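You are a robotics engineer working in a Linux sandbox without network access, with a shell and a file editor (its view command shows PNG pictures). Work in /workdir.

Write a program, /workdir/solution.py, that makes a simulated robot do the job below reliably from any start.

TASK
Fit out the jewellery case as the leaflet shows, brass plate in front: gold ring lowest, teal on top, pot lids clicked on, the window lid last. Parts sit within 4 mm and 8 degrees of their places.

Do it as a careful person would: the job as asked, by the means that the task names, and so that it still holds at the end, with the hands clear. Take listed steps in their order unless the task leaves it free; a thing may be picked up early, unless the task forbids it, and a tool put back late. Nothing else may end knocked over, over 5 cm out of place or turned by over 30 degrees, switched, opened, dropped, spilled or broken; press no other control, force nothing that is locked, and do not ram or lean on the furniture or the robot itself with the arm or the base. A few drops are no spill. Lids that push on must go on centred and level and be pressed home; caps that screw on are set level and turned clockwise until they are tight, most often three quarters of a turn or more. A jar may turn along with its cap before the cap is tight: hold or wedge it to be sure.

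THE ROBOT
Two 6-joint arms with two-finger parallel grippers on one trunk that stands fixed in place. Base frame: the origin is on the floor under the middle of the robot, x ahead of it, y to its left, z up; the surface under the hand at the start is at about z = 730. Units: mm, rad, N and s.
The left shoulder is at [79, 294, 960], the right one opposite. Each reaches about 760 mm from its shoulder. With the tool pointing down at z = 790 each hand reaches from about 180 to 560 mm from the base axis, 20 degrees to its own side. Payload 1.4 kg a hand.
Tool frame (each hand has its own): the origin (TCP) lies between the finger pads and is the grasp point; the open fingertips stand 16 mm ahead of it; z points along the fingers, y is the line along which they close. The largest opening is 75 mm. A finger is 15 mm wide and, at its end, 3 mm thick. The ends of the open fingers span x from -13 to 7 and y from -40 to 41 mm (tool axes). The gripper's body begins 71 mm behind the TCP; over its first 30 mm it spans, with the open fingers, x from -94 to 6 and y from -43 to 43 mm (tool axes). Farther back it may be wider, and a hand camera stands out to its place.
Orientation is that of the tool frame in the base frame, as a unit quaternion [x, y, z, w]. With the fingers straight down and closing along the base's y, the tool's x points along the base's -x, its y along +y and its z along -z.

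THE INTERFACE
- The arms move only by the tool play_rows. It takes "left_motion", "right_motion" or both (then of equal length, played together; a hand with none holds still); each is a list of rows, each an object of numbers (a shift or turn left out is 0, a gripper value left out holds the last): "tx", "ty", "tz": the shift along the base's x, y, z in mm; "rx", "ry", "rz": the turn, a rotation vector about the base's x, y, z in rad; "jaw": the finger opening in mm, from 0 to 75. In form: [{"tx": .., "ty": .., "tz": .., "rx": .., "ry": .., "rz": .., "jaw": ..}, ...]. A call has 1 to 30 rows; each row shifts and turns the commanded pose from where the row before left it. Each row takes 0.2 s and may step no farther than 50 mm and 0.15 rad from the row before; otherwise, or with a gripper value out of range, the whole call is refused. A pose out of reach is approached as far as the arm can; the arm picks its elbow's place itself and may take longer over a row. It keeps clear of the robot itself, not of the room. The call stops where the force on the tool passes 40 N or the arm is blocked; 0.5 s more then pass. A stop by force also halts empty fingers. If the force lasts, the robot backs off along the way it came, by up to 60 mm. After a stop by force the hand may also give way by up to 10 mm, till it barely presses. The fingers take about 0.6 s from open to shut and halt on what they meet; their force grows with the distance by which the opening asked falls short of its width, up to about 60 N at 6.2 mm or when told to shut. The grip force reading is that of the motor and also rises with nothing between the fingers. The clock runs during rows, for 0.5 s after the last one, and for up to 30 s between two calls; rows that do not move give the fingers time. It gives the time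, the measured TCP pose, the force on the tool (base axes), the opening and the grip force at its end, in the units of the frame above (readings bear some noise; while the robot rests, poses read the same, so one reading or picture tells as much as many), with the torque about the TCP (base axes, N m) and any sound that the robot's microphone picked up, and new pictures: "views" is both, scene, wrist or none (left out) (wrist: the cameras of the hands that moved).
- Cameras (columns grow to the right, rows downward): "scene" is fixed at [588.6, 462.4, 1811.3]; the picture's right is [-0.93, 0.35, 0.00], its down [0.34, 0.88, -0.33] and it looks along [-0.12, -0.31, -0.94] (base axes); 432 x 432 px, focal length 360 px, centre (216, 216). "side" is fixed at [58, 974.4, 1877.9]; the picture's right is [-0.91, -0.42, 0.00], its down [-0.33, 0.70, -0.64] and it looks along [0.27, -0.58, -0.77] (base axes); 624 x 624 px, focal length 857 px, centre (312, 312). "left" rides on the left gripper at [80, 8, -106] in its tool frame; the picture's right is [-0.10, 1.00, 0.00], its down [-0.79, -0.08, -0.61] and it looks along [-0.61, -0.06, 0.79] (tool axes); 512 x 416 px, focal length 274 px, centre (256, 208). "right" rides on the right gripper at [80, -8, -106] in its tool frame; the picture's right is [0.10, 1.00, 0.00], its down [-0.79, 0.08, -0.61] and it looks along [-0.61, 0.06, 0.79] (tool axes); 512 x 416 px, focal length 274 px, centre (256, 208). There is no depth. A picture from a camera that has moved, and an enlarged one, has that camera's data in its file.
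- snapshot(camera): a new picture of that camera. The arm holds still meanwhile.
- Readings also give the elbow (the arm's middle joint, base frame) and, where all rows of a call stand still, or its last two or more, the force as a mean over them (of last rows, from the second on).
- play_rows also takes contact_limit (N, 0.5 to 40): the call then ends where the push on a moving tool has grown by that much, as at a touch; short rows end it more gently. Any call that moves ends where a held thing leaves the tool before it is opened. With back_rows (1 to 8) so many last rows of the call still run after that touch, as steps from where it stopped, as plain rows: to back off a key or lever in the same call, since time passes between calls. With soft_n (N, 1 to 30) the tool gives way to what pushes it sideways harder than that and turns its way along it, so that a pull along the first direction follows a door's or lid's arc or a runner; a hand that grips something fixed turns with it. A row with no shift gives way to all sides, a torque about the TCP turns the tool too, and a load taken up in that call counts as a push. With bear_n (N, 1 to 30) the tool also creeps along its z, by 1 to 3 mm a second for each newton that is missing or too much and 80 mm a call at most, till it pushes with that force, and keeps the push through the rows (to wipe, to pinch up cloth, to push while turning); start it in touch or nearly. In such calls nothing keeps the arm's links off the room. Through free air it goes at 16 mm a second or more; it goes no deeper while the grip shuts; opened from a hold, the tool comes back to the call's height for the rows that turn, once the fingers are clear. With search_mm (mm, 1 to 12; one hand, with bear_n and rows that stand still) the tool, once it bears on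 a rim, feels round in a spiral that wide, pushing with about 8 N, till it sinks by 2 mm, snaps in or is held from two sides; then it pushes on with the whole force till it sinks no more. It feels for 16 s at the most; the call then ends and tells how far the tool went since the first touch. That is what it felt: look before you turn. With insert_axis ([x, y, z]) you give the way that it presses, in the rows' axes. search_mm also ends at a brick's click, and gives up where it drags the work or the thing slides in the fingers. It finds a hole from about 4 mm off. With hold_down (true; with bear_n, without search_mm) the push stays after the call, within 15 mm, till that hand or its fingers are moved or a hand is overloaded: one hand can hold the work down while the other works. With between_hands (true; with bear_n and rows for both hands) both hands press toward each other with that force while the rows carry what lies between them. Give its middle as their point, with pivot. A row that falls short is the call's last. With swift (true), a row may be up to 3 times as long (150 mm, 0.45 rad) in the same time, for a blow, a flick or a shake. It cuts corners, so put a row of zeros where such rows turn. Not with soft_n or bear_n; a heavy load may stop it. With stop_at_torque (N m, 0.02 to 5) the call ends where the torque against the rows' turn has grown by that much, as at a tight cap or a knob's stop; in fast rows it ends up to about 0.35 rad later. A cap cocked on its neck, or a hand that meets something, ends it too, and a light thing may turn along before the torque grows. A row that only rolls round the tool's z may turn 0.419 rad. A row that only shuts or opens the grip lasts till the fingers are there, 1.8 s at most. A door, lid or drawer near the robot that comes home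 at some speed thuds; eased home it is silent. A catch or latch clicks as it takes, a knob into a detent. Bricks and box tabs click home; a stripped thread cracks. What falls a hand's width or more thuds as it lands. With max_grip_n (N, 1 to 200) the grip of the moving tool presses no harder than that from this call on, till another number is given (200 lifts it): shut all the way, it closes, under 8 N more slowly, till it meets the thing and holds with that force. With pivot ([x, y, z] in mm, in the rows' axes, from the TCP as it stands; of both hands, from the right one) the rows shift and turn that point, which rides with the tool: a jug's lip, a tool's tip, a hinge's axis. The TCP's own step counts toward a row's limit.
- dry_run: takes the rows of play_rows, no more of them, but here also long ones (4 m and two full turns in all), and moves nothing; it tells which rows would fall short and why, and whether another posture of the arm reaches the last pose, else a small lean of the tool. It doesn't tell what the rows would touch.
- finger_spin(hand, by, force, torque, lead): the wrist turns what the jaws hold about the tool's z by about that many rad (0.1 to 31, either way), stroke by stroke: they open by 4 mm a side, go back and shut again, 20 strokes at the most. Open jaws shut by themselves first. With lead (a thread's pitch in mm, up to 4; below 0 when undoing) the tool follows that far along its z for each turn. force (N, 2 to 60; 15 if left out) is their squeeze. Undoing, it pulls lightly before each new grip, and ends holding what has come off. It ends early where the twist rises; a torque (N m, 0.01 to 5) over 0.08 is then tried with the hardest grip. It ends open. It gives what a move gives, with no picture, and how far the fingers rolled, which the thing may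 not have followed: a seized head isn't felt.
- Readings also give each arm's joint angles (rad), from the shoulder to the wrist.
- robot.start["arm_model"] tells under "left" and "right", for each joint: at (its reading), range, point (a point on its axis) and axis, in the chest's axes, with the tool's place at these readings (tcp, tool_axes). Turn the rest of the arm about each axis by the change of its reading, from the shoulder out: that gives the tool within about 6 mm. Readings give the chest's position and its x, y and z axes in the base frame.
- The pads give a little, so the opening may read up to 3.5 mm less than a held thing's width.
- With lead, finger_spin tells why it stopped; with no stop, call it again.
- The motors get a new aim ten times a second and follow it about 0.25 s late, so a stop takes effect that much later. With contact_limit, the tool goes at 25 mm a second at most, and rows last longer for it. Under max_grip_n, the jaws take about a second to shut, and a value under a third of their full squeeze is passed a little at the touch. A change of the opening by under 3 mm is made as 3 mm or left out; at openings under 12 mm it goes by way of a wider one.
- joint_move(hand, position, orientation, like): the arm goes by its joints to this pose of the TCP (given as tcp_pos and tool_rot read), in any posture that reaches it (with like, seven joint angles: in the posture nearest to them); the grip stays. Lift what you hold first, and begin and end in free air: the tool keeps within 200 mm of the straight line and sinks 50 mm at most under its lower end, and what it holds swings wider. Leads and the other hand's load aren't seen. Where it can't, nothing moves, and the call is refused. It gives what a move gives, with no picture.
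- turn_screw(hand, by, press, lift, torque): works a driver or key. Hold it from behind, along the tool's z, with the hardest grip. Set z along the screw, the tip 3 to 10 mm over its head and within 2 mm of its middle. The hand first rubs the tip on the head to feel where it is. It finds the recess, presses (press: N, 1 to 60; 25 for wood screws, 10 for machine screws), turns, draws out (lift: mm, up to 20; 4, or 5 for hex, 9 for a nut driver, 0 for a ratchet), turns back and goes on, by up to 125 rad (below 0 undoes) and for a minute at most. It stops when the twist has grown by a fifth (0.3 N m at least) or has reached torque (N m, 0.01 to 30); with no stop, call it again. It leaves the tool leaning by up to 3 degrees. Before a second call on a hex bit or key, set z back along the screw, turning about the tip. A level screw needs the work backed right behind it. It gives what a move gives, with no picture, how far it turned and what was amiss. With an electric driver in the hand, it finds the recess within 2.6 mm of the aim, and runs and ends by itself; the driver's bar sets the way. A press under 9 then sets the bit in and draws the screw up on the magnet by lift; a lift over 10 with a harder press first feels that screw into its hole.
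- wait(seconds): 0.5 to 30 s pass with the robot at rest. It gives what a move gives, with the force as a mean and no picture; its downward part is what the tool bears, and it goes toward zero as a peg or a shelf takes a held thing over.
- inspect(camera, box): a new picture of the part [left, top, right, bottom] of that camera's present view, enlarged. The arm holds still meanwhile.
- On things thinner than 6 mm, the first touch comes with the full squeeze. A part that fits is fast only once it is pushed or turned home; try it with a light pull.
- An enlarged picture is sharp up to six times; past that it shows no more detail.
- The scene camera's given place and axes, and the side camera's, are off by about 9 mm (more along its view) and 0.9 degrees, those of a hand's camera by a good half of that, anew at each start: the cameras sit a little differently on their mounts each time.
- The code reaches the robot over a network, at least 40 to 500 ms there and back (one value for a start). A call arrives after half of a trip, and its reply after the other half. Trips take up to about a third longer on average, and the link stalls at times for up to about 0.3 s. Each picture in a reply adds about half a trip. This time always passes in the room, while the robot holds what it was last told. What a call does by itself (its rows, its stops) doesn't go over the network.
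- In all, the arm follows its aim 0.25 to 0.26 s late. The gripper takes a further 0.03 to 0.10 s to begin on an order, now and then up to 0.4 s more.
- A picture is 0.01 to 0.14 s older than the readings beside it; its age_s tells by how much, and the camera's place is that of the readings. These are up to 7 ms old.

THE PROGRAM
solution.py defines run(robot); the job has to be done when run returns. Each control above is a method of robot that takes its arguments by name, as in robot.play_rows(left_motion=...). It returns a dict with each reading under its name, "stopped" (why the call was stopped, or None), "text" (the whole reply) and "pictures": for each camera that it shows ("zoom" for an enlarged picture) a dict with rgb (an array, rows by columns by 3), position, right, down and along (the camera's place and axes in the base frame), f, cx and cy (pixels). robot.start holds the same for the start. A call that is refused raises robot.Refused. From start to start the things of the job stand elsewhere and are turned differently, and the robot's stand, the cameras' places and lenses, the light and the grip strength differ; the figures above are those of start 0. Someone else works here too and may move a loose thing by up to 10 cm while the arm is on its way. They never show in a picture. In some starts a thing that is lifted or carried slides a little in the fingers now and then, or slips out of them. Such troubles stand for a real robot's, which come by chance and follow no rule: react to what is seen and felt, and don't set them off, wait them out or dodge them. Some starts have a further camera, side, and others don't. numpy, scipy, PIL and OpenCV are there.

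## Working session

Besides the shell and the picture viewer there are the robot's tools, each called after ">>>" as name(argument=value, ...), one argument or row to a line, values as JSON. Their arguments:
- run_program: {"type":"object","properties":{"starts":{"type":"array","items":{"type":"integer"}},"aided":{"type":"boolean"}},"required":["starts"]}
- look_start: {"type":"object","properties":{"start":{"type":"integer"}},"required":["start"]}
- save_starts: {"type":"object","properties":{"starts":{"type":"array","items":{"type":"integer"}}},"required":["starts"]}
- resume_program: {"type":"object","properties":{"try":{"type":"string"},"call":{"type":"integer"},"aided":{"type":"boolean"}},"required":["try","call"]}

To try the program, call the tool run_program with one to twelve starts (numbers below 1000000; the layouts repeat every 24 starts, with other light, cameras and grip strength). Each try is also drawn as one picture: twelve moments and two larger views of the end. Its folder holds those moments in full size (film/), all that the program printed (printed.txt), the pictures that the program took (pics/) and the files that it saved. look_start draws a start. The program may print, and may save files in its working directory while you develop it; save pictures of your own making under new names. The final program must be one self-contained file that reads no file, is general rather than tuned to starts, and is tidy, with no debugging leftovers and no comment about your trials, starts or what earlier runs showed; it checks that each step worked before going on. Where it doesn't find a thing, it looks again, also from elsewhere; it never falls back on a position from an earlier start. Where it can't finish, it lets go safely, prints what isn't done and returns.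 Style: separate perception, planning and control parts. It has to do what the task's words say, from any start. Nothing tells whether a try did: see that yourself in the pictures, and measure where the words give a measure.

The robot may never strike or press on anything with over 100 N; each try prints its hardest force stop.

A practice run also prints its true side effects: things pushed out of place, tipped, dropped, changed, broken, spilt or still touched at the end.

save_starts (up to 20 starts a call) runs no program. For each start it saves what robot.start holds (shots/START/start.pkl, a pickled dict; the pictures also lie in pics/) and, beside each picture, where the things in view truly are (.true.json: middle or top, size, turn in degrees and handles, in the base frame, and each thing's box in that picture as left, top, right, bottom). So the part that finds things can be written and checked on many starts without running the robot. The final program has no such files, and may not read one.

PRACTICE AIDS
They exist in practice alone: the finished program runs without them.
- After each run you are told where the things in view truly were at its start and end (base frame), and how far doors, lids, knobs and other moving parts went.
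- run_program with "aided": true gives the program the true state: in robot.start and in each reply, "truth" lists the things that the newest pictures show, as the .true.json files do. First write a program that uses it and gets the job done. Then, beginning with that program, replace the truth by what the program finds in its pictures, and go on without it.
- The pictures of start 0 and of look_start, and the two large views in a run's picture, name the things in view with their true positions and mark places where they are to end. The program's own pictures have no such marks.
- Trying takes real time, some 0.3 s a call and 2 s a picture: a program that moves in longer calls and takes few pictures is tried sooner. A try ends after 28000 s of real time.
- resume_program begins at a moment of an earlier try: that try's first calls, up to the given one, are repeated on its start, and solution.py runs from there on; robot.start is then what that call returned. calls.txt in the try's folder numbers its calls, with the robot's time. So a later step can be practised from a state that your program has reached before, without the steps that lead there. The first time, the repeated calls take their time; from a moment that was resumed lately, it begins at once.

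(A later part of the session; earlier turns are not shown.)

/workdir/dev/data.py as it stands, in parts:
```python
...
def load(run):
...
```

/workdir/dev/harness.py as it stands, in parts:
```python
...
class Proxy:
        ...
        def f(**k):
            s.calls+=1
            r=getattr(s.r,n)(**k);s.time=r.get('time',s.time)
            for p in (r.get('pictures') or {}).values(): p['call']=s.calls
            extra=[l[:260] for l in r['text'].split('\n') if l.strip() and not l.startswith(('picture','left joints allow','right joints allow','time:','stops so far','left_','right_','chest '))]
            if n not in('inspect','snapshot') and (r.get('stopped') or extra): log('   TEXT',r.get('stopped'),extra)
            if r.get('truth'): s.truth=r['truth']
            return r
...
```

>>> run_program(
  starts=[25,26],
)

```text
start 25: the program ran to its end; ended at 2073 s after 1174 calls; force stops 0; side effects: case lid pearl is still touched; picture: runs/031_start25/film.png
truly, at the start (base frame, mm): walnut jewellery case middle [544.0, 30.0, 764.0], turned -90.0 degrees; long divider middle [435.0, 310.0, 758.0], turned -90.0 degrees; short divider middle [395.0, 310.0, 758.0], turned -90.0 degrees; short divider middle [355.0, 310.0, 758.0], turned -90.0 degrees; pink ring roll middle [609.0, -271.0, 754.0], turned 162.0 degrees; pink ring roll middle [609.0, -130.0, 754.0], turned -107.0 degrees; pink ring roll middle [693.0, -338.0, 751.0], turned 89.0 degrees; blue watch pillow middle [535.0, -424.0, 754.0], turned -108.0 degrees; black ring post middle [332.0, 129.0, 758.0], turned -153.0 degrees; gold band ring middle [372.0, 10.0, 740.0], turned -92.0 degrees; silver band ring middle [374.0, -87.0, 740.0], turned 35.0 degrees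; teal band ring middle [388.0, 59.0, 740.0], turned 100.0 degrees; white earring pot middle [500.0, -245.0, 752.0], turned -90.0 degrees; red earring pot middle [500.0, -330.0, 752.0], turned -90.0 degrees; green earring pot middle [500.0, -160.0, 752.0], turned -90.0 degrees; window lid middle [570.0, 310.0, 755.0], turned -90.0 degrees
truly, at the end (base frame, mm): walnut jewellery case middle [569.0, 40.0, 764.0], turned -99.0 degrees; long divider middle [435.0, 310.0, 758.0], turned -90.0 degrees; short divider middle [395.0, 310.0, 758.0], turned -90.0 degrees; short divider middle [355.0, 310.0, 758.0], turned -90.0 degrees; pink ring roll middle [609.0, -271.0, 754.0], turned 162.0 degrees; pink ring roll middle [609.0, -130.0, 754.0], turned -107.0 degrees; pink ring roll middle [694.0, -337.0, 751.0], turned 89.0 degrees; blue watch pillow middle [535.0, -426.0, 753.0], turned -108.0 degrees; black ring post middle [332.0, 129.0, 758.0], turned -153.0 degrees; gold band ring middle [372.0, 10.0, 740.0], turned -92.0 degrees; silver band ring middle [436.0, -78.0, 740.0], turned 41.0 degrees; teal band ring middle [388.0, 59.0, 740.0], turned 100.0 degrees; white earring pot middle [493.0, 115.0, 817.0], turned -90.0 degrees; red earring pot middle [530.0, 45.0, 758.0], turned -83.0 degrees; green earring pot middle [519.0, -30.0, 758.0], turned -60.0 degrees; window lid middle [570.0, 310.0, 755.0], turned -90.0 degrees
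y", line 2286, in experiment
    checkpoint(job,part);job.fit_in(part)
                         ~~~~~~~~~~^^^^^^
  File "solution.py", line 2196, in fit_in
    raise Trouble(f'the {part.name} could not be brought to its place')
<run_path>.Trouble: the white pot lid could not be brought to its place

start 26: the program ran to its end; ended at 1528 s after 845 calls; force stops 0; side effects: none; picture: runs/031_start26/film.png
truly, at the start (base frame, mm): walnut jewellery case middle [545.0, 220.0, 764.0], turned -90.0 degrees; long divider middle [436.0, 500.0, 758.0], turned -90.0 degrees; short divider middle [396.0, 500.0, 758.0], turned -90.0 degrees; short divider middle [356.0, 500.0, 758.0], turned -90.0 degrees; pink ring roll middle [333.0, -4.0, 754.0], turned -100.0 degrees; pink ring roll middle [568.0, -24.0, 754.0], turned 33.0 degrees; pink ring roll middle [316.0, -108.0, 753.0], turned 49.0 degrees; blue watch pillow middle [656.0, -55.0, 754.0], turned 56.0 degrees; black ring post middle [337.0, 347.0, 758.0], turned 86.0 degrees; gold band ring middle [386.0, 180.0, 740.0], turned -90.0 degrees; silver band ring middle [386.0, 120.0, 740.0], turned -90.0 degrees; teal band ring middle [386.0, 240.0, 740.0], turned -90.0 degrees; white earring pot middle [501.0, -55.0, 752.0], turned -90.0 degrees; red earring pot middle [501.0, -140.0, 752.0], turned -90.0 degrees; green earring pot middle [482.0, 27.0, 752.0], turned 84.0 degrees; window lid middle [571.0, 500.0, 755.0], turned -90.0 degrees
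truly, at the end (base frame, mm): walnut jewellery case middle [539.0, 220.0, 764.0], turned -89.0 degrees; long divider middle [436.0, 500.0, 758.0], turned -90.0 degrees; short divider middle [396.0, 500.0, 758.0], turned -90.0 degrees; short divider middle [356.0, 500.0, 758.0], turned -90.0 degrees; pink ring roll middle [333.0, -4.0, 754.0], turned -100.0 degrees; pink ring roll middle [568.0, -24.0, 754.0], turned 33.0 degrees; pink ring roll middle [304.0, -109.0, 751.0], turned 42.0 degrees; blue watch pillow middle [656.0, -55.0, 754.0], turned 56.0 degrees; black ring post middle [336.0, 347.0, 758.0], turned 86.0 degrees; gold band ring middle [386.0, 180.0, 740.0], turned -90.0 degrees; silver band ring middle [386.0, 120.0, 740.0], turned -90.0 degrees; teal band ring middle [386.0, 240.0, 740.0], turned -90.0 degrees; white earring pot middle [499.0, 295.0, 758.0], turned -16.0 degrees; red earring pot middle [499.0, 220.0, 758.0], turned -150.0 degrees; green earring pot middle [501.0, 143.0, 758.0], turned 20.0 degrees; window lid middle [540.0, 220.0, 805.0], turned -89.0 degrees
```

```bash
cd /workdir; for r in 031_start25 031_start26; do echo $r; grep -E "===|TROUBLE|GATE|swung|plan|examine|heard|END|LOST" runs/$r/out.txt | cut -c1-125 | head -95; done
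```

```text
031_start25
25| === 11 green pot  sim 143 real 313 cpu 120
25|  plan green pot R w44 o64 s15/15 h0 t0 c0.7
58|   GATE green pot 50 try 0 to 7.1: 7.9 8.6 [  0.8   0.8   7.9  22.6 -24.1   0.0]
65|   swung 1.7 of 2.1 [-0.3  0.1  1.7 -0.2 -0.5 -0.0] 0.8
70|   GATE green pot 3 try 0 to -1.0: 0.1 0.6 [ -0.6   0.5   0.1  17.0 -12.5  -0.0]
76|  examine green pot right 70 229 [-0.3  0.1 -0.1 -0.7  0.4  0.0]
76| === 12 red pot  sim 257 real 513 cpu 130
76|  plan red pot R w44 o64 s23/23 h0 t0 c0.5
107|   GATE red pot 50 try 0 to 7.1: 6.2 6.9 [  0.3   0.4   6.2 -30.4  20.9   0.1]
117|   swung 2.6 of 2.1 [-1.1 -0.6  2.6  0.0 -0.4  0.0] 0.9
122|   GATE red pot 3 try 0 to -1.0: 0.5 1.0 [ -0.2   0.0   0.5   5.2 -18.3  -0.1]
128|  examine red pot right 73 209 [-0.5 -0.7 -0.8  0.0  0.3  0.0]
128| === 13 white pot  sim 345 real 731 cpu 139
128|  plan white pot R w44 o64 s37/37 h0 t0 c2.4
154|   GATE white pot 50 try 0 to 7.1: 7.5 8.4 [ -1.0   0.8   7.5  16.3 -37.6  -0.4]
163|   swung -0.6 of 2.1 [-0.4  0.5 -0.6  0.3  0.0  0.0] 1.0
165|   GATE white pot 3 try 0 to -1.0: 2.9 3.8 [  0.2   7.7   2.9  26.3 -40.5  -0.3]
178|   swung 1.0 of 2.1 [ 0.0 -0.8  1.0 -0.2  0.1  0.0] 0.6
183|   GATE white pot 3 try 1 to -1.0: 1.6 2.4 [  2.2   1.6   1.6  28.6 -13.0  -0.2]
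194|   swung -1.6 of 2.1 [-1.0  0.1 -1.6 -0.6 -0.5 -0.0] 1.6
196|   GATE white pot 3 try 2 to -1.0: 3.6 4.4 [ 0.8  0.4  3.6 26.7 -5.0 -0.1]
218|   swung -1.9 of 2.1 [-1.5 -0.4 -1.9 -0.3 -0.3  0.0] 1.0
220|   GATE white pot 3 try 3 to -1.0: 3.9 4.6 [ -0.1  -0.1   3.9  28.1 -16.2  -0.2]
233|   swung -2.0 of 2.1 [-2.2 -1.4 -2.0 -0.4 -0.1 -0.0] 2.0
235|   GATE white pot 3 try 4 to -1.0: 4.0 4.9 [  1.0   0.6   4.0  36.2 -19.6  -0.2]
243|   swung -1.6 of 2.1 [-1.7  0.9 -1.6  0.8  0.5  0.0] 0.7
245|   GATE white pot 3 try 5 to -1.0: 4.2 5.4 [  0.5   1.1   4.2  21.6 -58.1  -0.3]
252|   swung -2.0 of 2.1 [-2.6 -0.9 -2.0  0.3  0.9  0.0] 2.3
254|   GATE white pot 3 try 6 to -1.0: 4.3 5.8 [  0.6   0.9   4.3  40.8 -58.1  -0.4]
260|   swung -1.9 of 2.1 [-3.1  0.7 -1.9  0.8  0.9  0.0] 1.7
262|   GATE white pot 3 try 7 to -1.0: 3.9 5.3 [  2.4   0.8   3.9  28.6 -66.0  -0.5]
271|   swung -2.1 of 2.1 [-3.1  0.2 -2.1  0.3  0.8  0.0] 0.8
273|   GATE white pot 3 try 8 to -1.0: 4.0 5.4 [  0.1   0.8   4.0  39.8 -54.4  -0.4]
279|   swung -2.1 of 2.1 [-2.1  0.3 -2.1  0.2  1.0  0.0] 0.9
281|   GATE white pot 3 try 9 to -1.0: 4.0 5.5 [  0.7   1.5   4.0  44.7 -56.4  -0.4]
291|   swung -1.6 of 2.1 [-1.4  1.4 -1.6  0.6  0.7  0.0] 1.2
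293|   GATE white pot 3 try 10 to -1.0: 3.8 5.1 [  0.8  -0.7   3.8  30.7 -57.3  -0.3]
293| TROUBLE the white pot does not go in
306|  plan white pot L w44 o64 s8/7 h0 t0 c0.2
308|  plan white pot L w44 o64 s8/7 h0 t0 c0.2
339|   GATE white pot 50 try 0 to 7.1: 6.7 7.0 [ 0.8 -0.6  6.7 -7.0 -7.8  0.1]
350|   swung 1.6 of 2.1 [-0.2 -0.5  1.6  0.1 -0.6 -0.0] 2.1
353|   GATE white pot 3 try 0 to -1.0: 0.3 0.8 [ -0.9  -0.0   0.3 -14.8  -9.8   0.1]
359|  examine white pot left 59 216 [-0.6  0.4 -0.2  0.5 -0.1 -0.0]
359| === 14 green pot lid  sim 747 real 1666 cpu 187
359|  plan green pot lid R w44 o64 s15/14 h0 t0 c0.3
387|    TEXT None ['heard: snap']
387|   swung 3.4 of 4.0 [ 2.2  0.1  3.4  0.5 -0.5  0.0] 1.9
393|   GATE green pot lid 6 try 0 to -1.0: 3.9 4.3 [  1.2   1.6   3.9   8.5 -23.6   0.0]
407|   swung 3.5 of 4.0 [ 2.3 -0.5  3.5  0.2 -0.8  0.0] 0.4
413|   GATE green pot lid 6 try 1 to -1.0: 2.0 3.3 [ -0.6  -0.5   2.0  27.9 -71.2  -0.0]
420|  examine green pot lid right 46 177 [-2.0 -0.5  1.8  1.0 -0.3 -0.0]
420| === 15 red pot lid  sim 861 real 1876 cpu 207
420|  plan red pot lid R w44 o64 s22/22 h0 t0 c0.5
449|   swung 2.5 of 4.0 [-1.6  1.0  2.5 -0.1 -0.2  0.0] 0.3
455|   GATE red pot lid 6 try 0 to -1.0: 2.0 3.6 [  0.8   0.9   2.0  57.2 -62.3  -0.3]
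458|    TEXT None ['heard: snap']
465|  examine red pot lid right 44 149 [ 0.1 -0.7 -1.5 -0.3 -0.2  0.0]
465| === 16 white pot lid  sim 956 real 2066 cpu 221
465|  plan white pot lid R w44 o64 s37/37 h0 t0 c1.4
499|   swung 2.2 of 4.0 [-2.4  0.9  2.2  0.0 -0.0  0.0] 1.2
505|   GATE white pot lid 6 try 0 to -1.0: 2.4 2.4 [-0.6  0.6  2.4 -8.4  1.6  0.0]
509| TROUBLE the right arm stopped: stopped in row 6 (right hand): the arm was blocked (hand on something outside); the comma
531|   swung 2.4 of 4.0 [-2.6  0.6  2.4  0.2  0.3  0.0] 1.0
537|   GATE white pot lid 6 try 0 to -1.0: 2.4 3.5 [  0.4   0.4   2.4  49.2 -17.3  -0.4]
540| TROUBLE the right arm stopped: stopped in row 6 (right hand): the arm was blocked (hand on something outside); the comma
569|   swung 1.7 of 4.0 [-0.7 -0.1  1.7 -0.4  0.1  0.0] 0.9
578|   GATE white pot lid 6 try 0 to -1.0: 2.3 3.5 [  0.5  -0.2   2.3  57.4 -27.0  -0.5]
581| TROUBLE the right arm stopped: stopped in row 6 (right hand): the arm was blocked (hand on something outside); the comma
603|   swung 2.8 of 4.0 [-1.2  0.2  2.8 -0.0 -0.0  0.0] 1.9
609|   GATE white pot lid 6 try 0 to -1.0: 3.1 3.5 [ -0.3  -0.0   3.1 -10.9  19.7   0.2]
612|    TEXT stopped in row 6 (right hand): the arm was blocked; the commanded pose is now the measured one ['heard: snap', '
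613| TROUBLE the right arm stopped: stopped in row 6 (right hand): the arm was blocked; the commanded pose is now the measure
642|   swung 0.1 of 4.0 [-2.9 -0.1  0.1  0.2  0.7  0.0] 2.2
648|   GATE white pot lid 6 try 0 to -1.0: 5.2 6.8 [  2.4   3.9   5.2  65.1 -59.1  -0.8]
685|   swung 0.1 of 4.0 [-2.0  0.1  0.1  0.1  0.8 -0.0] 1.3
691|   GATE white pot lid 6 try 1 to -1.0: 4.6 5.6 [ -0.1  -0.3   4.6  41.9 -32.9  -0.2]
712|   swung 1.1 of 4.0 [ 1.0  1.3  1.1  0.3 -1.2  0.0] 1.9
718|   GATE white pot lid 6 try 2 to -1.0: 4.6 5.8 [  2.9   1.6   4.6  51.2 -26.0  -0.3]
766|   swung 1.2 of 4.0 [-0.6  0.9  1.2 -0.2 -1.8 -0.0] 1.5
772|   GATE white pot lid 6 try 3 to -1.0: 4.5 5.3 [  0.2  -0.2   4.5  39.8 -20.7  -0.2]
820|   swung 1.5 of 4.0 [-2.3  0.1  1.5 -0.1 -1.3  0.0] 1.6
826|   GATE white pot lid 6 try 4 to -1.0: 4.4 5.4 [  1.8   0.9   4.4  41.4 -38.3  -0.3]
874|   swung 1.0 of 4.0 [-1.9  0.4  1.0  0.0 -1.2 -0.0] -0.2
881|   GATE white pot lid 6 try 5 to -1.0: 4.5 5.5 [  1.7   0.9   4.5  42.5 -41.1  -0.4]
929|   swung 0.8 of 4.0 [-1.4  1.7  0.8  0.3 -1.4 -0.0] 1.8
935|   GATE white pot lid 6 try 6 to -1.0: 4.4 5.3 [  1.4   0.9   4.4  46.9 -25.0  -0.2]
983|   swung 1.4 of 4.0 [ 1.3  0.4  1.4 -0.1 -1.7  0.0] 1.3
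989|   GATE white pot lid 6 try 7 to -1.0: 4.5 5.4 [  3.0   2.1   4.5  43.7 -35.0  -0.2]
1037|   swung 1.2 of 4.0 [-1.8  0.2  1.2  0.1 -1.7 -0.0] 0.4
1043|   GATE white pot lid 6 try 8 to -1.0: 4.6 5.1 [ 1.7  0.7  4.6 30.8 -6.8 -0.1]
1091|   swung 1.8 of 4.0 [-1.7  1.1  1.8  0.2 -1.7  0.0] 1.1
1097|   GATE white pot lid 6 try 9 to -1.0: 4.5 5.1 [  1.6   1.8   4.5  33.1 -19.3  -0.2]
1114|   swung 0.2 of 4.0 [-1.1 -0.5  0.2 -0.1 -0.5  0.0] 1.2
1120|   GATE white pot lid 6 try 10 to -1.0: 5.5 6.9 [  1.0  -0.0   5.5  57.1 -59.4  -0.3]
031_start26
27| === 11 green pot  sim 139 real 302 cpu 124
27|  plan green pot L w44 o64 s15/15 h0 t0 c0.8
59|   GATE green pot 50 try 0 to 7.1: 8.1 8.3 [ -2.2   1.3   8.1 -10.9   6.0  -0.0]
66|   swung 2.6 of 2.1 [ 1.4 -0.6  2.6  0.4 -1.0  0.0] -0.4
70|   GATE green pot 3 try 0 to -1.0: 0.5 1.0 [ -0.1  -0.0   0.5 -10.9 -10.4   0.0]
76|  examine green pot left 75 192 [-0.2  0.5 -0.5  0.5  0.3  0.0]
76| === 12 red pot  sim 249 real 480 cpu 134
76|  plan red pot L w44 o64 s37/38 h0 t0 c1.8
114|   GATE red pot 50 try 0 to 7.1: 7.7 8.0 [ 0.1 -1.8  7.7  5.8  2.0 -0.0]
141|   swung -1.1 of 2.1 [-13.0   1.0  -1.1   0.4   0.2  -0.0] 3.3
143|   GATE red pot 3 try 0 to -1.0: 4.0 5.1 [  7.9   0.1   4.0 -22.5 -48.9   0.2]
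153|   swung -2.4 of 2.1 [-15.6  -2.0  -2.4  -0.6   0.7  -0.0] 1.7
155|   GATE red pot 3 try 1 to -1.0: 3.9 5.2 [  9.6   2.9   3.9   5.9 -67.1   0.1]
165|   swung -2.5 of 2.1 [-15.8  -2.0  -2.5  -0.6   0.5  -0.0] 3.4
167|   GATE red pot 3 try 2 to -1.0: 3.7 4.9 [  9.4   3.2   3.7   8.6 -58.7   0.1]
188|   swung -2.4 of 2.1 [-15.3  -2.9  -2.4  -0.0   0.3  -0.0] 2.0
190|   GATE red pot 3 try 3 to -1.0: 3.8 4.7 [  8.5   1.2   3.8  -2.4 -50.4   0.1]
199|   swung -2.9 of 2.1 [-13.0  -0.9  -2.9  -0.0   0.2  -0.0] 1.1
201|   GATE red pot 3 try 4 to -1.0: 4.2 5.0 [  8.1  -1.1   4.2  -5.4 -47.4   0.1]
219|   swung -2.9 of 2.1 [-16.4  -2.5  -2.9  -0.0   0.5  -0.0] 1.9
221|   GATE red pot 3 try 5 to -1.0: 5.2 6.3 [  9.5  -1.4   5.2  -7.3 -59.3   0.2]
232|   swung -3.2 of 2.1 [-20.0  -2.2  -3.2   0.2   0.9  -0.0] 0.2
234|   GATE red pot 3 try 6 to -1.0: 4.9 6.2 [ 11.6  -1.9   4.9 -17.1 -68.5   0.4]
241|   swung -3.1 of 2.1 [-18.0  -1.7  -3.1   0.3   0.8  -0.0] 1.4
243|   GATE red pot 3 try 7 to -1.0: 4.8 6.1 [ 11.6  -1.2   4.8 -19.2 -64.8   0.3]
286|   swung -3.8 of 2.1 [-26.5  -7.8  -3.8  -0.7   1.5  -0.0] 1.6
288|   GATE red pot 3 try 8 to -1.0: 5.0 6.7 [ 15.0  -4.0   5.0  10.0 -89.3   0.2]
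331|   swung -3.5 of 2.1 [-21.2  -1.1  -3.5   0.2   1.0  -0.0] 0.8
333|   GATE red pot 3 try 9 to -1.0: 6.5 8.0 [ 13.0  -1.7   6.5 -15.4 -71.5   0.4]
376|   swung -2.9 of 2.1 [-24.5  -1.9  -2.9  -0.1   0.8   0.0] 2.2
378|   GATE red pot 3 try 10 to -1.0: 5.4 6.8 [ 14.6  -4.0   5.4 -10.5 -69.0   0.2]
378| TROUBLE the red pot does not go in
400|   GATE red pot 50 try 0 to 7.1: 3.7 4.0 [-2.4 -0.9  3.7 -2.7 11.7 -0.0]
409|   swung -1.1 of 2.1 [-1.2 -1.1 -1.1 -0.1 -0.6 -0.0] 1.9
411|   GATE red pot 3 try 0 to -1.0: 3.4 4.0 [  0.4  -0.2   3.4   6.2 -29.3  -0.0]
417|   swung -1.5 of 2.1 [-1.8 -0.1 -1.5 -0.3 -0.5  0.0] 2.3
419|   GATE red pot 3 try 1 to -1.0: 2.9 3.8 [  0.5  -0.4   2.9  26.4 -35.7  -0.2]
440|   swung -2.3 of 2.1 [-1.0 -1.0 -2.3  0.2 -0.5  0.0] 1.7
442|   GATE red pot 3 try 2 to -1.0: 4.3 4.7 [  1.1   1.3   4.3  -4.7 -25.4   0.1]
458|   swung 1.1 of 2.1 [-0.4 -0.0  1.1  0.5 -0.1 -0.0] 0.7
462|   GATE red pot 3 try 3 to -1.0: 0.2 0.5 [ 0.1  0.6  0.2  6.9 -9.6 -0.0]
468|  examine red pot left 71 213 [-0.4  0.8 -0.4 -0.3  0.4  0.0]
468| === 13 white pot  sim 878 real 2236 cpu 203
468|  plan white pot L w44 o64 s30/30 h0 t0 c1.4
492|   GATE white pot 50 try 0 to 7.1: 5.7 6.3 [-2.3  0.5  5.7  4.7 26.4  0.0]
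499|   swung -2.0 of 2.1 [-3.5  0.4 -2.0 -0.0 -0.2 -0.0] 2.3
501|   GATE white pot 3 try 0 to -1.0: 3.8 4.5 [  0.9  -0.6   3.8   2.4 -33.4  -0.1]
520|   swung -1.5 of 2.1 [-3.0  0.1 -1.5  0.6 -0.7 -0.0] 2.0
522|   GATE white pot 3 try 1 to -1.0: 3.2 3.7 [  0.8  -0.3   3.2 -15.9 -18.8  -0.0]
540|   swung 2.7 of 2.1 [ 0.0  0.2  2.7 -0.1 -0.9  0.0] -1.7
545|   GATE white pot 3 try 2 to -1.0: 1.2 1.5 [  0.5   0.1   1.2   4.1 -14.3  -0.1]
551|  examine white pot left 69 192 [ 0.3 -1.0 -0.5  0.3 -0.1  0.0]
551| === 14 green pot lid  sim 998 real 2501 cpu 218
551|  plan green pot lid L w44 o64 s15/16 h0 t0 c0.4
585|   swung 2.3 of 4.0 [-1.8  0.9  2.3  0.1  0.1  0.0] 2.0
591|   GATE green pot lid 6 try 0 to -1.0: 6.1 6.6 [  2.9  -0.9   6.1 -30.3 -13.3   0.0]
637|   swung 3.1 of 4.0 [ 0.0  1.1  3.1 -0.4 -1.2  0.0] 1.0
643|   GATE green pot lid 6 try 1 to -1.0: 1.9 3.3 [  1.0   0.3   1.9 -27.0 -72.2  -0.2]
646|    TEXT None ['heard: snap']
653|  examine green pot lid left 63 160 [-0.2  0.4  0.5  0.4  0.3 -0.0]
653| === 15 red pot lid  sim 1150 real 2846 cpu 245
653|  plan red pot lid L w44 o64 s8/8 h0 t0 c0.1
654|  plan red pot lid L w44 o64 s7/8 h0 t0 c0.1
668|  replan red pot lid L w44 o64 s8/6 h0 t0 c0.0
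698|   swung 1.5 of 4.0 [-1.9 -2.7  1.5 -0.2 -0.7 -0.0] 1.6
704|   GATE red pot lid 6 try 0 to -1.0: 2.2 3.4 [  0.9   0.3   2.2   3.4 -67.3   0.4]
707|    TEXT None ['heard: snap']
714|  examine red pot lid left 57 145 [-0.7  0.8  0.0  2.2  0.3  0.0]
714| === 16 white pot lid  sim 1272 real 3079 cpu 265
714|  plan white pot lid L w44 o64 s23/23 h0 t0 c1.0
749|   swung 3.9 of 4.0 [ 0.4 -0.3  3.9  0.4 -0.3  0.0] 0.2
755|   GATE white pot lid 6 try 0 to -1.0: 1.8 3.2 [  0.6  -0.2   1.8 -23.9 -80.3  -0.1]
757|    TEXT None ['heard: snap']
765|  examine white pot lid left 70 139 [ 0.5  0.0 -0.1  1.4  1.2  0.0]
765| === 17 window lid  sim 1367 real 3273 cpu 278
765|  plan window lid L w22 o42 s23/23 h0 t0 c0.8
766|  plan window lid L w22 o42 s30/30 h0 t0 c0.9
831|   swung 4.0 of 4.0 [ 1.5 -1.5  4.0  0.8  0.7 -0.9] -2.3
836|   GATE window lid 7 try 0 to -1.0: 0.8 1.3 [ 0.2 -0.2  0.8 -3.4  2.3 -2.2]
844|  examine window lid left 79 507 [ 0.1 -0.5  0.1 -0.6 -0.2  0.1]
845| END sim 1527 real 3655 cpu 324
```

```bash
cd /workdir && awk -F'|' '$1>=103 && $1<=143' runs/031_start26/out.txt | grep -v "  case\| load" | cut -c1-110 | head -60; ls runs/031_start26/k | sed -n 1,200p | tr '\n' ' ' | cut -c1-400
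```

```text
105|    trim 2 [  0.0   0.4   1.2  -8.1  14.4 -33.6]
106|    sink 39.0 [ -0.8   0.2  -1.4  -5.0  13.8 -48.2] 2.9
107|    sink 31.7 [  1.1  -0.2   0.3  -9.4   2.1 -48.7] 2.1
108|    sink 24.6 [ -0.6   0.6   0.1  -5.0   4.3 -53.9] 2.7
109|    sink 15.8 [  0.7  -0.0   1.7  -7.1  -4.7 -60.2] 2.5
110|    sink 9.2 [  0.3  -0.2  -0.4  -6.9  -5.6 -67.6] 2.4
111|    sink 4.5 [ -2.0   1.1  -2.3  -3.3   2.4 -71.4] 2.2
112|    sink 0.1 [ -0.1   0.6  -0.1  -4.6  -6.4 -74.8] 3.1
114|   GATE red pot 50 try 0 to 7.1: 7.7 8.0 [ 0.1 -1.8  7.7  5.8  2.0 -0.0]
114|    poise [ 3.2  3.2  0.0 -0.2 -1.7 -0.0] -0.6
115|    poise [ 0.4 -1.5  0.0 -0.0 -0.8 -0.0] 0.8
116|    poise [-0.3 -0.6  0.0  0.1 -0.7 -0.0] 0.8
118|    poise [-0.7  4.6  0.0  0.1 -0.8 -0.0] 0.9
119|    poise [-0.9 -1.1  0.0  0.0 -0.6 -0.0] 0.4
120|    poise [-0.9 -1.8  0.0  0.1 -0.5 -0.0] 0.3
121|    poise [-1.3 -1.7  0.0  0.3 -0.4 -0.0] 0.1
122|    poise [-1.7 -1.8  0.0  0.4 -0.3 -0.0] -0.0
123|    poise [-1.4 -2.9  0.0  0.2 -0.4 -0.0] -0.0
126|    poise [-1.3 -2.7  0.0  0.3 -0.5  0.0] -0.3
127|    poise [-0.5 -2.7  0.0  0.1 -0.6  0.0] 0.1
128|    poise [-0.5  1.6  0.0  0.2 -0.7  0.0] 0.4
129|    poise [-0.1  0.3  0.0 -0.1 -0.8  0.0] 0.5
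131|    poise [-0.8  1.8  0.0 -0.1 -0.8 -0.0] 0.1
132|    poise [ 0.1 -0.7  0.0  0.1 -0.7 -0.0] 0.3
134|    poise [ 0.4 -3.6  0.0  0.0 -0.7 -0.0] 0.1
135|    poise [ 0.1 -1.9  0.0  0.2 -0.7 -0.0] 0.2
136|    poise [-0.1  0.2  0.0  0.4 -0.7 -0.0] 0.3
141|   swung -1.1 of 2.1 [-13.0   1.0  -1.1   0.4   0.2  -0.0] 3.3
143|   GATE red pot 3 try 0 to -1.0: 4.0 5.1 [  7.9   0.1   4.0 -22.5 -48.9   0.2]
143|    poise [-11.9  -3.5   0.0   0.4   0.2   0.0] 3.1
0027.jpg 0029.jpg 0032.jpg 0043.jpg 0046.jpg 0059.jpg 0065.jpg 0070.jpg 0076.jpg 0077.jpg 0080.jpg 0096.jpg 0102.jpg 0114.jpg 0118.jpg 0126.jpg 0131.jpg 0134.jpg 0138.jpg 0143.jpg 0146.jpg 0150.jpg 0155.jpg 0158.jpg 0162.jpg 0167.jpg 0173.jpg 0176.jpg 0179.jpg 0182.jpg 0185.jpg 0190.jpg 0193.jpg 0196.jpg 0201.jpg 0204.jpg 0208.jpg 0216.jpg 0221.jpg 0229.jpg 0234.jpg 0238.jpg 0243.jpg 0251.jpg 0259
```

View /workdir/runs/031_start26/film.png

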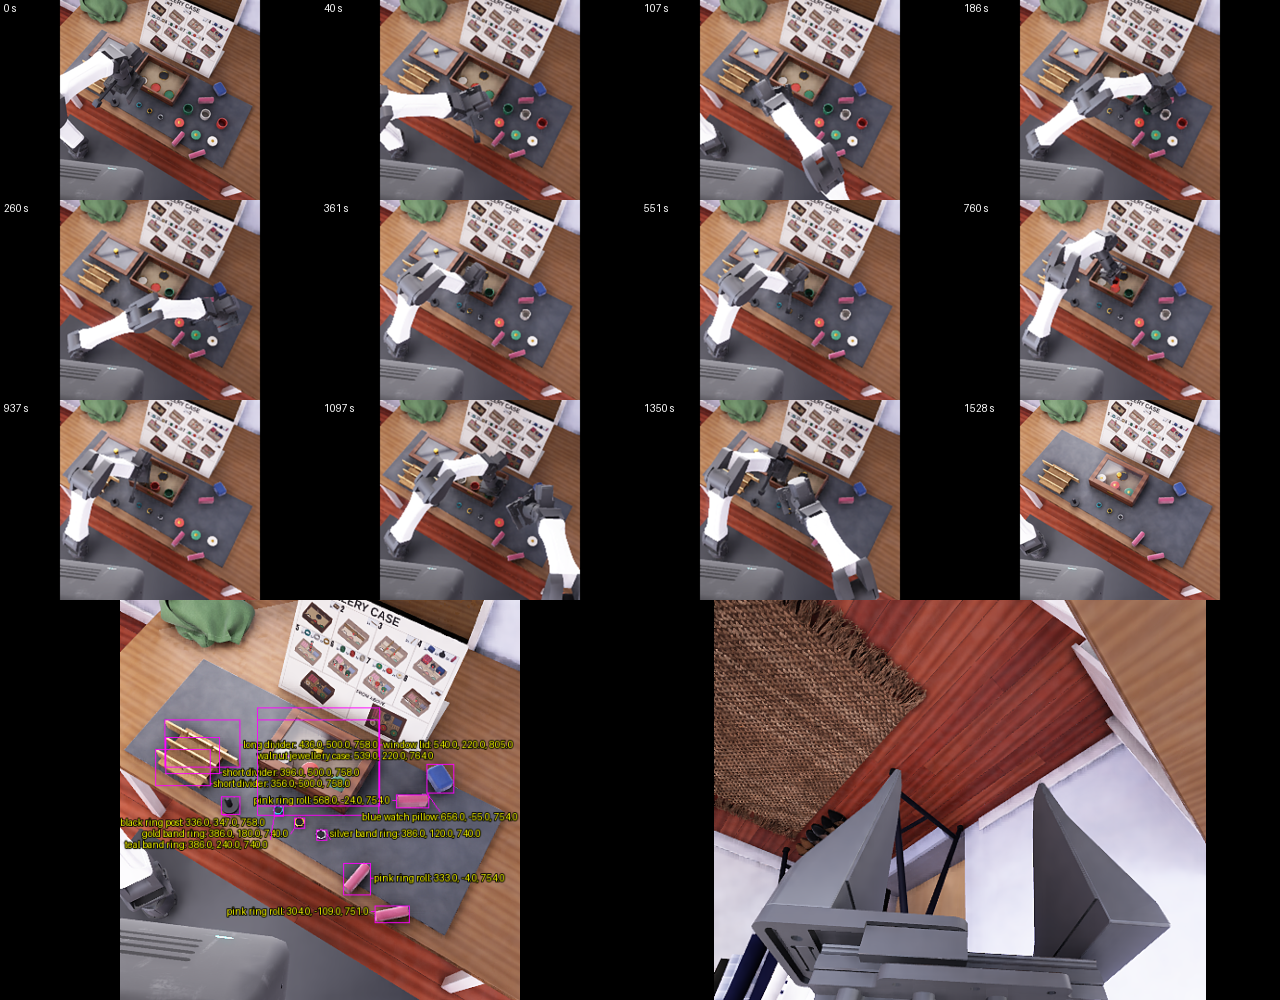

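```bash
cd /workdir && sed -n 111,181p src/50_plan.py; sed -n 168,217p src/10_shapes.py
```

```text
def posture_costs(hand, tools):
    """How awkward it is for an arm to hold its tool at each pose and to lift it from there."""
    q, room = hand.kinematics.solve(tools)
    room = np.minimum(room, hand.kinematics.solve(shift(Z * 70) @ tools)[1] + 0.05)
    slant = np.arccos(np.clip(-tools[..., 2, 2], -1, 1))
    cost = 1.5 * slant ** 2 + 40 * np.maximum(0.35 - room, 0) ** 2 + 0.1 * q[..., 5] ** 2 + 0.5 * q[..., 4] ** 2
    return np.where((room > 0.03) & (slant < 1.1), cost, np.inf)


def crowding_costs(tools, opening, scene, part, ground):
    """How nearly the hand, opened so far, touches other things at each tool pose."""
    skin = Gripper(opening).skin()
    margin = np.interp(skin[:, 2], [-70, -20], [5, 0])
    points = apply(tools, skin)
    above = (points[..., 2] - ground - margin).min(1)
    cost = np.where(above > -0.5, 0.1 * np.maximum(3 - above, 0) ** 2, np.inf)
    for room in scene.leaflet_room(points).min(1), stand_room(points).min(1) + 3:
        cost += np.where(room > 3, 0.005 * np.maximum(25 - room, 0) ** 2, np.inf)
    row, column = np.nonzero((points[..., 2] < MAT + 70) & np.isfinite(cost)[:, None])
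    points = points[row, column]
    for body in scene.bodies(but=part):
        wanted = 4.0 if Body(CASE, scene.case).distance(body.pose[None, :3, 3], 60)[0] < 45 else 10.0
        near = np.flatnonzero(np.abs(points[:, :2] - body.pose[:2, 3]).max(1) < norm(body.high[:2]) + 16)
        room = np.full(len(tools), wanted)
        np.minimum.at(room, row[near], body.distance(points[near], 16) - margin[column[near]])
        cost += np.where(room > 0.05 * wanted, 4 * (1 - room / wanted) ** 2, np.inf)
    return cost


def release_opening(width):
    return min(max(width + 4, 13), 75)


def pick_openings(width):
    """Openings with which to come down on a thing, each with its cost."""
    return [(min(width + 20, 75), 0.0), (min(width + 10, 75), 1.0), (release_opening(width), 3.0)]


def release_openings(width):
    """Openings with which to let go of a thing, each with its cost."""
    return [(opening, 0.15 * cost) for opening, cost in pick_openings(width)]


def repeat_costs(hand, tools, part):
    """How much each tool pose resembles those with which the hand has had no luck at this part."""
    cost = np.zeros(tools.shape[:-2])
    for side, tool in part.failures:
        turned = norm(tools[..., :3, :3] - tool[:3, :3], axis=(-2, -1)) / 0.4
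        cost += 2.5 * (side == hand.side) * np.exp(-turned ** 2 - (norm(tools[..., :3, 3] - tool[:3, 3], axis=-1) / 30) ** 2)
    return cost


def grasp_table(hand, scene, part, grasps, variants, openings, ground):
    """For each grasp of a part its least cost over some (pose, cost) variants, with that pose and opening."""
    poses = np.array([pose @ twin for pose, _ in variants for twin in part.kind.twins])
    tools = poses[:, None] @ np.array([grasp.pose for grasp in grasps])
    base = posture_costs(hand, tools) + repeat_costs(hand, tools, part)
    base += np.repeat([cost for _, cost in variants], len(part.kind.twins))[:, None]
    widths = np.array([grasp.width for grasp in grasps])
    cost, chosen = np.full(base.shape, np.inf), np.zeros(base.shape)
    for width in np.unique(widths):
        for opening, extra in openings(width):
            todo = (base + extra < cost.min(0)) & (widths == width)
            if todo.any():
                fresh = np.full(base.shape, np.inf)
                fresh[todo] = base[todo] + extra + crowding_costs(tools[todo], opening, scene, part, ground)
                cost, chosen = np.minimum(cost, fresh), np.where(fresh < cost, opening, chosen)
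    best, columns = cost.argmin(0), np.arange(len(grasps))
    return cost[best, columns], poses[best], chosen[best, columns]


class Gripper:
    """The hand at one opening, in the tool frame."""

    # Along a finger: z, x of its back edge, and its inner and outer face beyond half the opening.
    PROFILE = np.array([[-71, -94, 2.7, 26], [-54, -94, 2.7, 25.5], [-50, -80, 2.5, 23.8], [-38, -57, 1.9, 18.7],
                        [-28, -42.8, 1.4, 14.5], [-16, -32.7, 0.8, 9.5], [-9, -26.8, 0.45, 7.05],
                        [-2, -20.85, 0.1, 5.95], [8, -12.7, 0, 4.15], [15.8, -5.2, 0, 2.75]])
    FRONT, TIP = 6.0, 15.8

    def __init__(self, gap):
        self.gap = gap

    def bounds(self):
        return np.array([-94, -66, -150]), np.array([self.FRONT, 66, self.TIP])

    def hides(self, points, eye):
        return _ray_depth(self, points, eye) < 1.0

    def distance(self, points):
        x, y, z = np.moveaxis(points, -1, 0)
        back, inner, outer = (np.interp(z, self.PROFILE[:, 0], column) for column in self.PROFILE.T[1:])
        side = np.abs(y) - self.gap / 2
        fingers = np.max([x - self.FRONT, back - x, z - self.TIP, -72 - z, inner - side, side - outer], axis=0)
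        housing = np.max([x - self.FRONT, -94 - x, z + 53, np.abs(y) - 45], axis=0)
        return np.minimum(fingers, housing)

    def edges(self):
        """The edges of the open fingers that the hand's own camera sees."""
        shape = Shape()
        z, back, inner, outer = self.PROFILE[3:].T
        for sign in (1, -1):
            def y(beyond):
                return sign * (self.gap / 2 + beyond)
            shape.line(*zip(np.full(len(z), self.FRONT), y(outer), z), (self.FRONT, y(0), self.TIP),
                       *list(zip(back, y(inner), z))[:0:-1])
            shape.line((self.FRONT, y(0.2), 0), (self.FRONT, y(2.75), -38))
        return shape

    def skin(self):
        """Points that cover the fingers, the housing, the wrist and the camera."""
        z = np.r_[np.arange(self.TIP, -20, -4), np.arange(-22, -72, -8)]
        back, inner, outer = (np.interp(z, self.PROFILE[:, 0], column) for column in self.PROFILE.T[1:])
        points = [np.c_[self.FRONT + share * (back - self.FRONT), sign * (self.gap / 2 + face), z]
                  for share in (0, 0.25, 0.5, 0.75, 1) for face in (inner, outer) for sign in (1, -1)]
        points.append(grid(np.linspace(-94, self.FRONT, 6), span(45, 15), [-54, -90]))
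        points.append(grid([-75, -44, -13], [-30, 0, 30], [-130, -180, -230, -270]))
        points.append(grid([20, 45], [-12, 12], [-112]))
        points.append(grid([70, 85, 100], [-22, 0, 22], [-100, -115, -132]))
        return np.vstack(points)
```

```bash
cd /workdir && f(){ awk -F'|' -v a=$2 -v b=$3 '$1>=a && $1<=b' runs/$1/out.txt | grep -v "  case" | cut -c1-100; }; f 031_start25 376 393; echo; f 031_start25 440 458; echo; f 031_start26 738 757
```

```text
377|   load 53 382 [ -1.7  -0.0   1.2   0.4 -24.5  -0.1] gap 42.0
377|   onto 77 359 [-0.1  0.1 -0.2  3.3 -0.6 -0.1]
377|   line up [  0.0  -1.7 -32.5  43.7 -80.5  -0.1]
379|    trim 1 [-0.4 -0.1 -0.1  3.3  5.8 -8.4]
382|   load 58 387 [ 0.3 -0.0 -0.3  8.5  4.0 -3.7] gap 42.0
382|   onto 75 225 [-0.1  0.2  0.2  5.4 -2.9 -0.1]
382|    poise [ 3.5 -0.7  0.0  0.5 -0.5  0.0] -1.4
383|    poise [ 0.1 -0.5  0.0  0.5 -0.2 -0.0] -1.8
386|   load 58 384 [ 0.0 -0.0 -0.1  0.1  0.3 -0.0] gap 42.0
386|   onto 75 246 [-0.0  0.1  0.1  2.3 -0.9 -0.1]
386|    poise [-0.1  0.1  0.0  0.5 -0.2  0.0] -2.4
387|    TEXT None ['heard: snap']
387|   swung 3.4 of 4.0 [ 2.2  0.1  3.4  0.5 -0.5  0.0] 1.9
388|    sink 5.2 [ -1.6  -0.8  -5.2 -22.7  71.1   0.5] 1.5
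389|    sink 5.2 [ -1.5  -0.9  -3.0 -11.0  49.9   3.0] 1.0
390|    sink 5.1 [-1.7 -1.0 -2.9  0.0 30.9  3.5] 2.2
393|   load 55 363 [ 0.2  0.0 -0.2 -6.1  5.4  2.7] gap 42.0
393|   onto 37 198 [-0.0  0.0  0.9  5.2 14.4 -0.2]
393|   GATE green pot lid 6 try 0 to -1.0: 3.9 4.3 [  1.2   1.6   3.9   8.5 -23.6   0.0]
393|    poise [-3.8 -2.2  0.0  0.1 -2.3  0.0] 7.1

440|   load 48 425 [ 0.2 -0.1 -0.4 -3.2  4.7  2.2] gap 42.3
440|   onto 73 246 [-0.0  0.1  0.2  2.2 -1.7  0.0]
440|    poise [ 3.5 -1.3  0.0 -0.2 -0.6  0.0] -1.8
441|    poise [ 1.9  0.4  0.0  0.0 -0.5 -0.0] -2.1
442|    poise [-2.1  0.3  0.0  0.0 -0.1 -0.0] -3.0
443|    poise [ 0.8  0.1  0.0 -0.0 -0.4 -0.0] -2.3
446|   load 49 422 [-0.1  0.0  0.2 -0.6 -1.4  0.4] gap 42.3
446|   onto 73 274 [-0.0  0.1  0.1  2.3 -0.5  0.0]
446|    poise [ 0.7  1.0  0.0 -0.1 -0.4  0.0] -3.2
449|   swung 2.5 of 4.0 [-1.6  1.0  2.5 -0.1 -0.2  0.0] 0.3
450|    sink 3.7 [ -0.8  -0.4  -3.7 -58.1  68.8   4.1] 2.3
451|    sink 3.5 [ -0.8  -0.5  -2.8 -59.2  68.0   7.1] 2.1
452|    sink 3.0 [ -0.9  -0.6  -2.5 -59.0  67.8   7.1] 3.5
455|   load 47 346 [ 0.0  0.1  0.1 -2.3  4.9  1.6] gap 42.3
455|   onto 70 170 [ 0.1 -0.3  0.9 -5.5 -3.7 -0.2]
455|   GATE red pot lid 6 try 0 to -1.0: 2.0 3.6 [  0.8   0.9   2.0  57.2 -62.3  -0.3]
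456|   pressed [-0.6 -0.5 -1.7 -2.9  3.8 -0.0] [-5.9 -4.5  8.9]
457|   pressed [-1.2 -0.9 -3.0 -4.9  6.5 -0.0] [-3.6 -2.5 15.7]
458|    TEXT None ['heard: snap']
458|   pressed [ -2.9  -2.3  -6.3 -13.1  16.5  -0.2] [-1.4 -0.6 19.7]

738|    trim 2 [ 0.2 -0.2 -0.2  3.5 -0.9 12.0]
741|   load 48 418 [ 0.4  0.2 -0.4  0.9 -4.1 -0.6] gap 42.0
741|   onto 74 161 [ 0.1  0.1  0.1 -0.3 -3.0 -0.1]
741|    poise [ 4.0 -0.8  0.0  0.2 -0.2  0.0] 0.8
742|    poise [ 3.6 -0.7  0.0  0.2 -0.2  0.0] 0.9
743|    poise [-1.2  0.3  0.0  0.3  0.2 -0.0] -0.0
744|    poise [ 1.1 -0.6  0.0  0.2  0.0 -0.0] 0.5
745|    poise [-0.9  0.2  0.0  0.3  0.2 -0.0] 0.0
748|   load 53 419 [ 0.1 -0.0 -0.3  0.7  7.3 -0.5] gap 42.0
748|   onto 75 175 [-0.1  0.0  0.1  2.8  0.2  0.0]
748|    poise [-0.5 -0.4  0.0  0.4 -0.1  0.0] -0.8
749|   swung 3.9 of 4.0 [ 0.4 -0.3  3.9  0.4 -0.3  0.0] 0.2
750|    sink 3.2 [-0.8 -0.1 -3.2 16.6 92.8 -0.3] 2.9
751|    sink 2.9 [-1.1 -0.1 -2.7 16.6 92.9 -0.3] 4.9
752|    sink 2.3 [-1.3 -0.0 -2.3 16.6 93.1 -0.3] 5.9
755|   load 56 303 [ 0.3  0.1 -0.6  6.2 16.0 -4.7] gap 42.0
755|   onto 69 91 [ 0.3  0.3  0.2 -6.1 -0.4 -0.0]
755|   GATE white pot lid 6 try 0 to -1.0: 1.8 3.2 [  0.6  -0.2   1.8 -23.9 -80.3  -0.1]
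756|   pressed [-0.2  0.0 -0.9  0.1  2.6 -0.0] [-5.5  0.1 12.6]
757|    TEXT None ['heard: snap']
757|   pressed [-1.0  0.0 -2.4  0.2  7.1 -0.0] [-4.4 -0.2 17.2]
```

```bash
cd /workdir && cat > tmp/h1.py <<'E'
import pickle,numpy as np,sys,glob
np.set_printoptions(precision=1,suppress=True,linewidth=200,sign=' ',floatmode='fixed')
for r in sys.argv[1:]:
    H=pickle.load(open(glob.glob(f'runs/{r}*')[0]+'/hops.pkl','rb'))
    skip=lambda c:(r.endswith('25') and (160<c<300 or c>612)) or (r.endswith('26') and 118<c<460)
    H=[h for h in H if not skip(h[0])]
    for j in (0,3,4,5,1):
        print(r,'joint',j,' '.join('%d:%+.0f>%+.0f(k%.0f)'%(c,st[j]*1e3,m[j]*1e3,abs(k[j])*1e3) for c,s,step,st,m,k in H if step[j])[:900])
    d=np.array([m for c,s,step,st,m,k in H if step[1] and not step[[0,3,4,5]].any()])*1e3
    print('in swings others',d.mean(0),d.std(0))
    d=np.array([m for c,s,step,st,m,k in H if not step[1]])*1e3
    print('in hops sh/el',d.mean(0)[1:3],d.std(0)[1:3])
E
python3 tmp/h1.py 031_start25 031_start26; awk -F'|' '$1>=778' runs/031_start26/out.txt | grep -v "  case\| load " | cut -c1-130 | head -50
```

```text
031_start25 joint 0 
031_start25 joint 3 155:-7>-2(k0) 156:-6>-2(k4) 383:-10>-10(k4) 399:-3>+1(k4) 403:-4>-3(k7) 441:-11>-5(k7) 442:-6>-13(k11) 443:+6>+9(k0) 487:-11>-19(k7) 488:+7>+0(k1) 489:+7>+11(k3) 525:-12>-14(k4) 556:-12>-18(k3) 557:+6>-1(k1) 558:+6>+7(k5) 562:+4>+8(k5) 563:-4>-3(k0) 596:-10>-21(k0) 597:+6>+6(k3)
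031_start25 joint 4 61:-11>-14(k4) 155:+18>+15(k4) 344:-4>-5(k4) 487:+12>+10(k9) 556:+13>+18(k10)
031_start25 joint 5 61:-28>-28(k3) 62:-14>-17(k3) 155:+32>+31(k3) 156:-12>-12(k1) 344:-16>-19(k3) 345:-4>-2(k2) 347:+4>+4(k3) 383:-5>-2(k1) 399:-7>-10(k1) 441:-9>-12(k1) 442:+7>+5(k4) 443:+2>+2(k5) 487:+23>+21(k6) 488:-10>-10(k2) 493:+15>+13(k6) 525:-9>-6(k2) 556:+21>+23(k7) 557:+17>+22(k6) 558:-7>-7(k0) 562:+20>+21(k3)
031_start25 joint 1 61:-9>-15(k9) 65:+22>+22(k9) 116:+13>+11(k9) 117:+6>+5(k9) 345:-5>+0(k9) 347:-5>+0(k9) 350:+16>+16(k9) 387:+25>+26(k9) 407:+21>+20(k9) 447:+26>+24(k9) 448:+7>+1(k9) 449:+12>-0(k9) 497:+24>+23(k9) 498:+7>+1(k9) 499:+12>+0(k9) 529:+23>+21(k9) 530:+8>+0(k9) 531:+12>+1(k9) 567:+23>+17(k9) 568:+9>+1(k9) 569:+13>+1(k9) 601:+22>+22(k9) 602:+7>+0(k9) 603:+12>+1(k9)
in swings others [ 0.2 10.2 -0.4 -2.6  0.3 -0.0] [  0.6  10.0   1.2   3.0   1.1   0.6]
in hops sh/el [ 0.1  0.2] [ 0.7  1.0]
031_start26 joint 0 
031_start26 joint 3 534:+4>+14(k8) 535:-10>-2(k4) 536:-6>-8(k8) 578:-9>-18(k7) 579:+10>+9(k5) 682:-12>-16(k3) 683:+6>+14(k5) 684:-9>-3(k1) 685:-6>-2(k4) 686:-4>-7(k6) 687:+5>+2(k1) 691:+4>+15(k3) 692:-13>-13(k5) 742:-13>-2(k5) 743:-11>-15(k9) 744:+5>+9(k0) 745:-5>-8(k7)
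031_start26 joint 4 514:-6>-0(k2) 515:-12>-10(k2) 534:-6>-0(k3) 535:-8>-13(k7)
031_start26 joint 5 62:+16>+18(k3) 63:+1>+5(k2) 116:-15>-9(k3) 502:+13>+20(k7) 514:-15>-15(k3) 515:-24>-23(k3) 523:+16>+21(k3) 534:-23>-23(k4) 535:-11>-15(k4) 536:-14>-14(k2) 578:-15>-14(k1) 579:-1>-1(k2) 682:-13>-13(k2) 691:+11>+9(k0) 692:+2>+0(k2) 742:-9>-3(k2) 743:-6>-8(k5) 744:+6>+10(k4) 745:-8>-10(k4)
031_start26 joint 1 62:-4>-15(k9) 63:+16>+17(k9) 66:+11>+12(k9) 497:+24>+15(k9) 498:+14>+1(k9) 499:+19>+1(k9) 502:-12>-17(k9) 518:+22>+15(k9) 519:+12>+1(k9) 520:+17>+1(k9) 523:-14>-16(k9) 534:-11>-17(k9) 540:+14>+17(k9) 583:+26>+25(k9) 584:+7>-0(k9) 585:+12>+0(k9) 637:+19>+17(k9) 696:+36>+29(k9) 697:+12>+1(k9) 698:+17>+4(k9) 749:+22>+24(k9) 831:+25>+27(k9)
in swings others [-0.4 11.0 -1.5 -1.1 -0.6  0.2] [  1.4  10.3   0.8   2.3   1.4   0.6]
in hops sh/el [ 0.2 -0.6] [ 0.4  0.8]
778|    sink -2.5 [ 2.7  1.0  6.1  1.8  1.2 -2.1] 2.0
779|   gap 22.9 of 22.8 53.7
782|    leads [-1.0 -1.0  1.0 -1.0 -1.0 -1.0] [ -0.2 -13.9   8.7 -10.5  -3.2  -4.2] [-0.0 -6.0 -3.9 -1.0 -0.1  0.0]
782|   helper [ -13.0 -291.3  138.6]
786|   line up [  0.1   0.1 -14.7  -4.1 -32.7   7.3]
788|    trim 1 [ 0.1 -0.0  0.5  5.3  1.7 -1.6]
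790|    poise [ 3.9 -1.0  0.0  0.8 -0.3  0.3] -0.3
791|    poise [ 1.9 -0.3  0.0  1.1  0.1 -0.3] -0.7
792|    poise [ 1.8  0.3  0.0  0.9  0.2  1.8] -0.6
793|    poise [ 1.4  0.6  0.0  1.1  0.3  1.3] -0.6
794|    poise [ 1.0 -1.2  0.0  0.9  0.7 -0.6] 0.6
795|    poise [ 1.0 -1.3  0.0  0.9  0.7 -0.3] 0.3
798|    poise [ 2.3 -1.0  0.0  0.7  0.5  1.6] 0.4
799|    poise [ 2.4 -0.8  0.0  0.8  0.5  1.2] -0.1
800|    poise [ 1.7 -0.2  0.0  1.2  0.6  0.0] -0.3
801|    poise [ 0.7 -2.9  0.0  0.6  0.8 -1.3] -0.5
802|    poise [ 1.1 -1.4  0.0  0.7  0.7  0.9] -0.5
803|    poise [ 1.0  0.2  0.0  1.1  0.7  1.4] -1.0
806|    poise [ 0.1  0.7  0.0  1.3  0.8 -0.0] -0.8
807|    poise [ 4.5 -2.6  0.0  0.4  0.2  0.2] -0.1
808|    poise [ 4.7 -1.5  0.0  0.6  0.2  1.0] -0.1
809|    poise [ 2.4 -0.2  0.0  1.0  0.5  1.0] -0.7
810|    poise [ 1.4  0.5  0.0  1.3  0.7 -0.0] -0.9
811|    poise [ 0.7  0.2  0.0  1.1  0.8  0.8] -1.1
814|    poise [-1.9 -1.1  0.0  0.7  1.2  0.5] -2.1
815|    poise [ 9.4 -3.0  0.0  0.4 -0.4  0.1] -0.3
816|    poise [ 1.3 -0.3  0.0  1.2  0.7 -0.8] -2.0
817|    poise [-0.1  0.8  0.0  1.3  0.9  0.6] -1.8
818|    poise [-1.6  0.5  0.0  1.0  1.1  1.8] 2.7
819|    poise [ 1.4 -1.4  0.0  0.6  0.8  0.9] 3.8
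822|    poise [ 7.6 -2.6  0.0  0.5  0.2  0.4] 1.6
823|    poise [ 2.5 -0.8  0.0  1.2  0.9 -1.2] -0.1
824|    poise [ 0.2 -0.7  0.0  1.1  1.3 -0.3] -0.7
825|    poise [-0.0 -1.2  0.0  0.7  1.3  0.8] -0.8
826|    poise [ 6.3 -2.3  0.0  0.6  0.4  0.3] 0.4
827|    poise [ 3.6 -1.8  0.0  0.7  0.8  0.3] -0.3
831|   swung 4.0 of 4.0 [ 1.5 -1.5  4.0  0.8  0.7 -0.9] -2.3
832|    sink 3.5 [-0.9  0.1 -3.5  7.9  6.7  0.3] -0.6
833|    sink 3.4 [-0.9  0.0 -2.9  7.3  5.0  0.6] 0.2
834|    sink 3.4 [-0.9  0.0 -3.0  7.3  4.9  0.6] 1.3
836|   GATE window lid 7 try 0 to -1.0: 0.8 1.3 [ 0.2 -0.2  0.8 -3.4  2.3 -2.2]
844|  examine window lid left 79 507 [ 0.1 -0.5  0.1 -0.6 -0.2  0.1]
845| END sim 1527 real 3655 cpu 324
```

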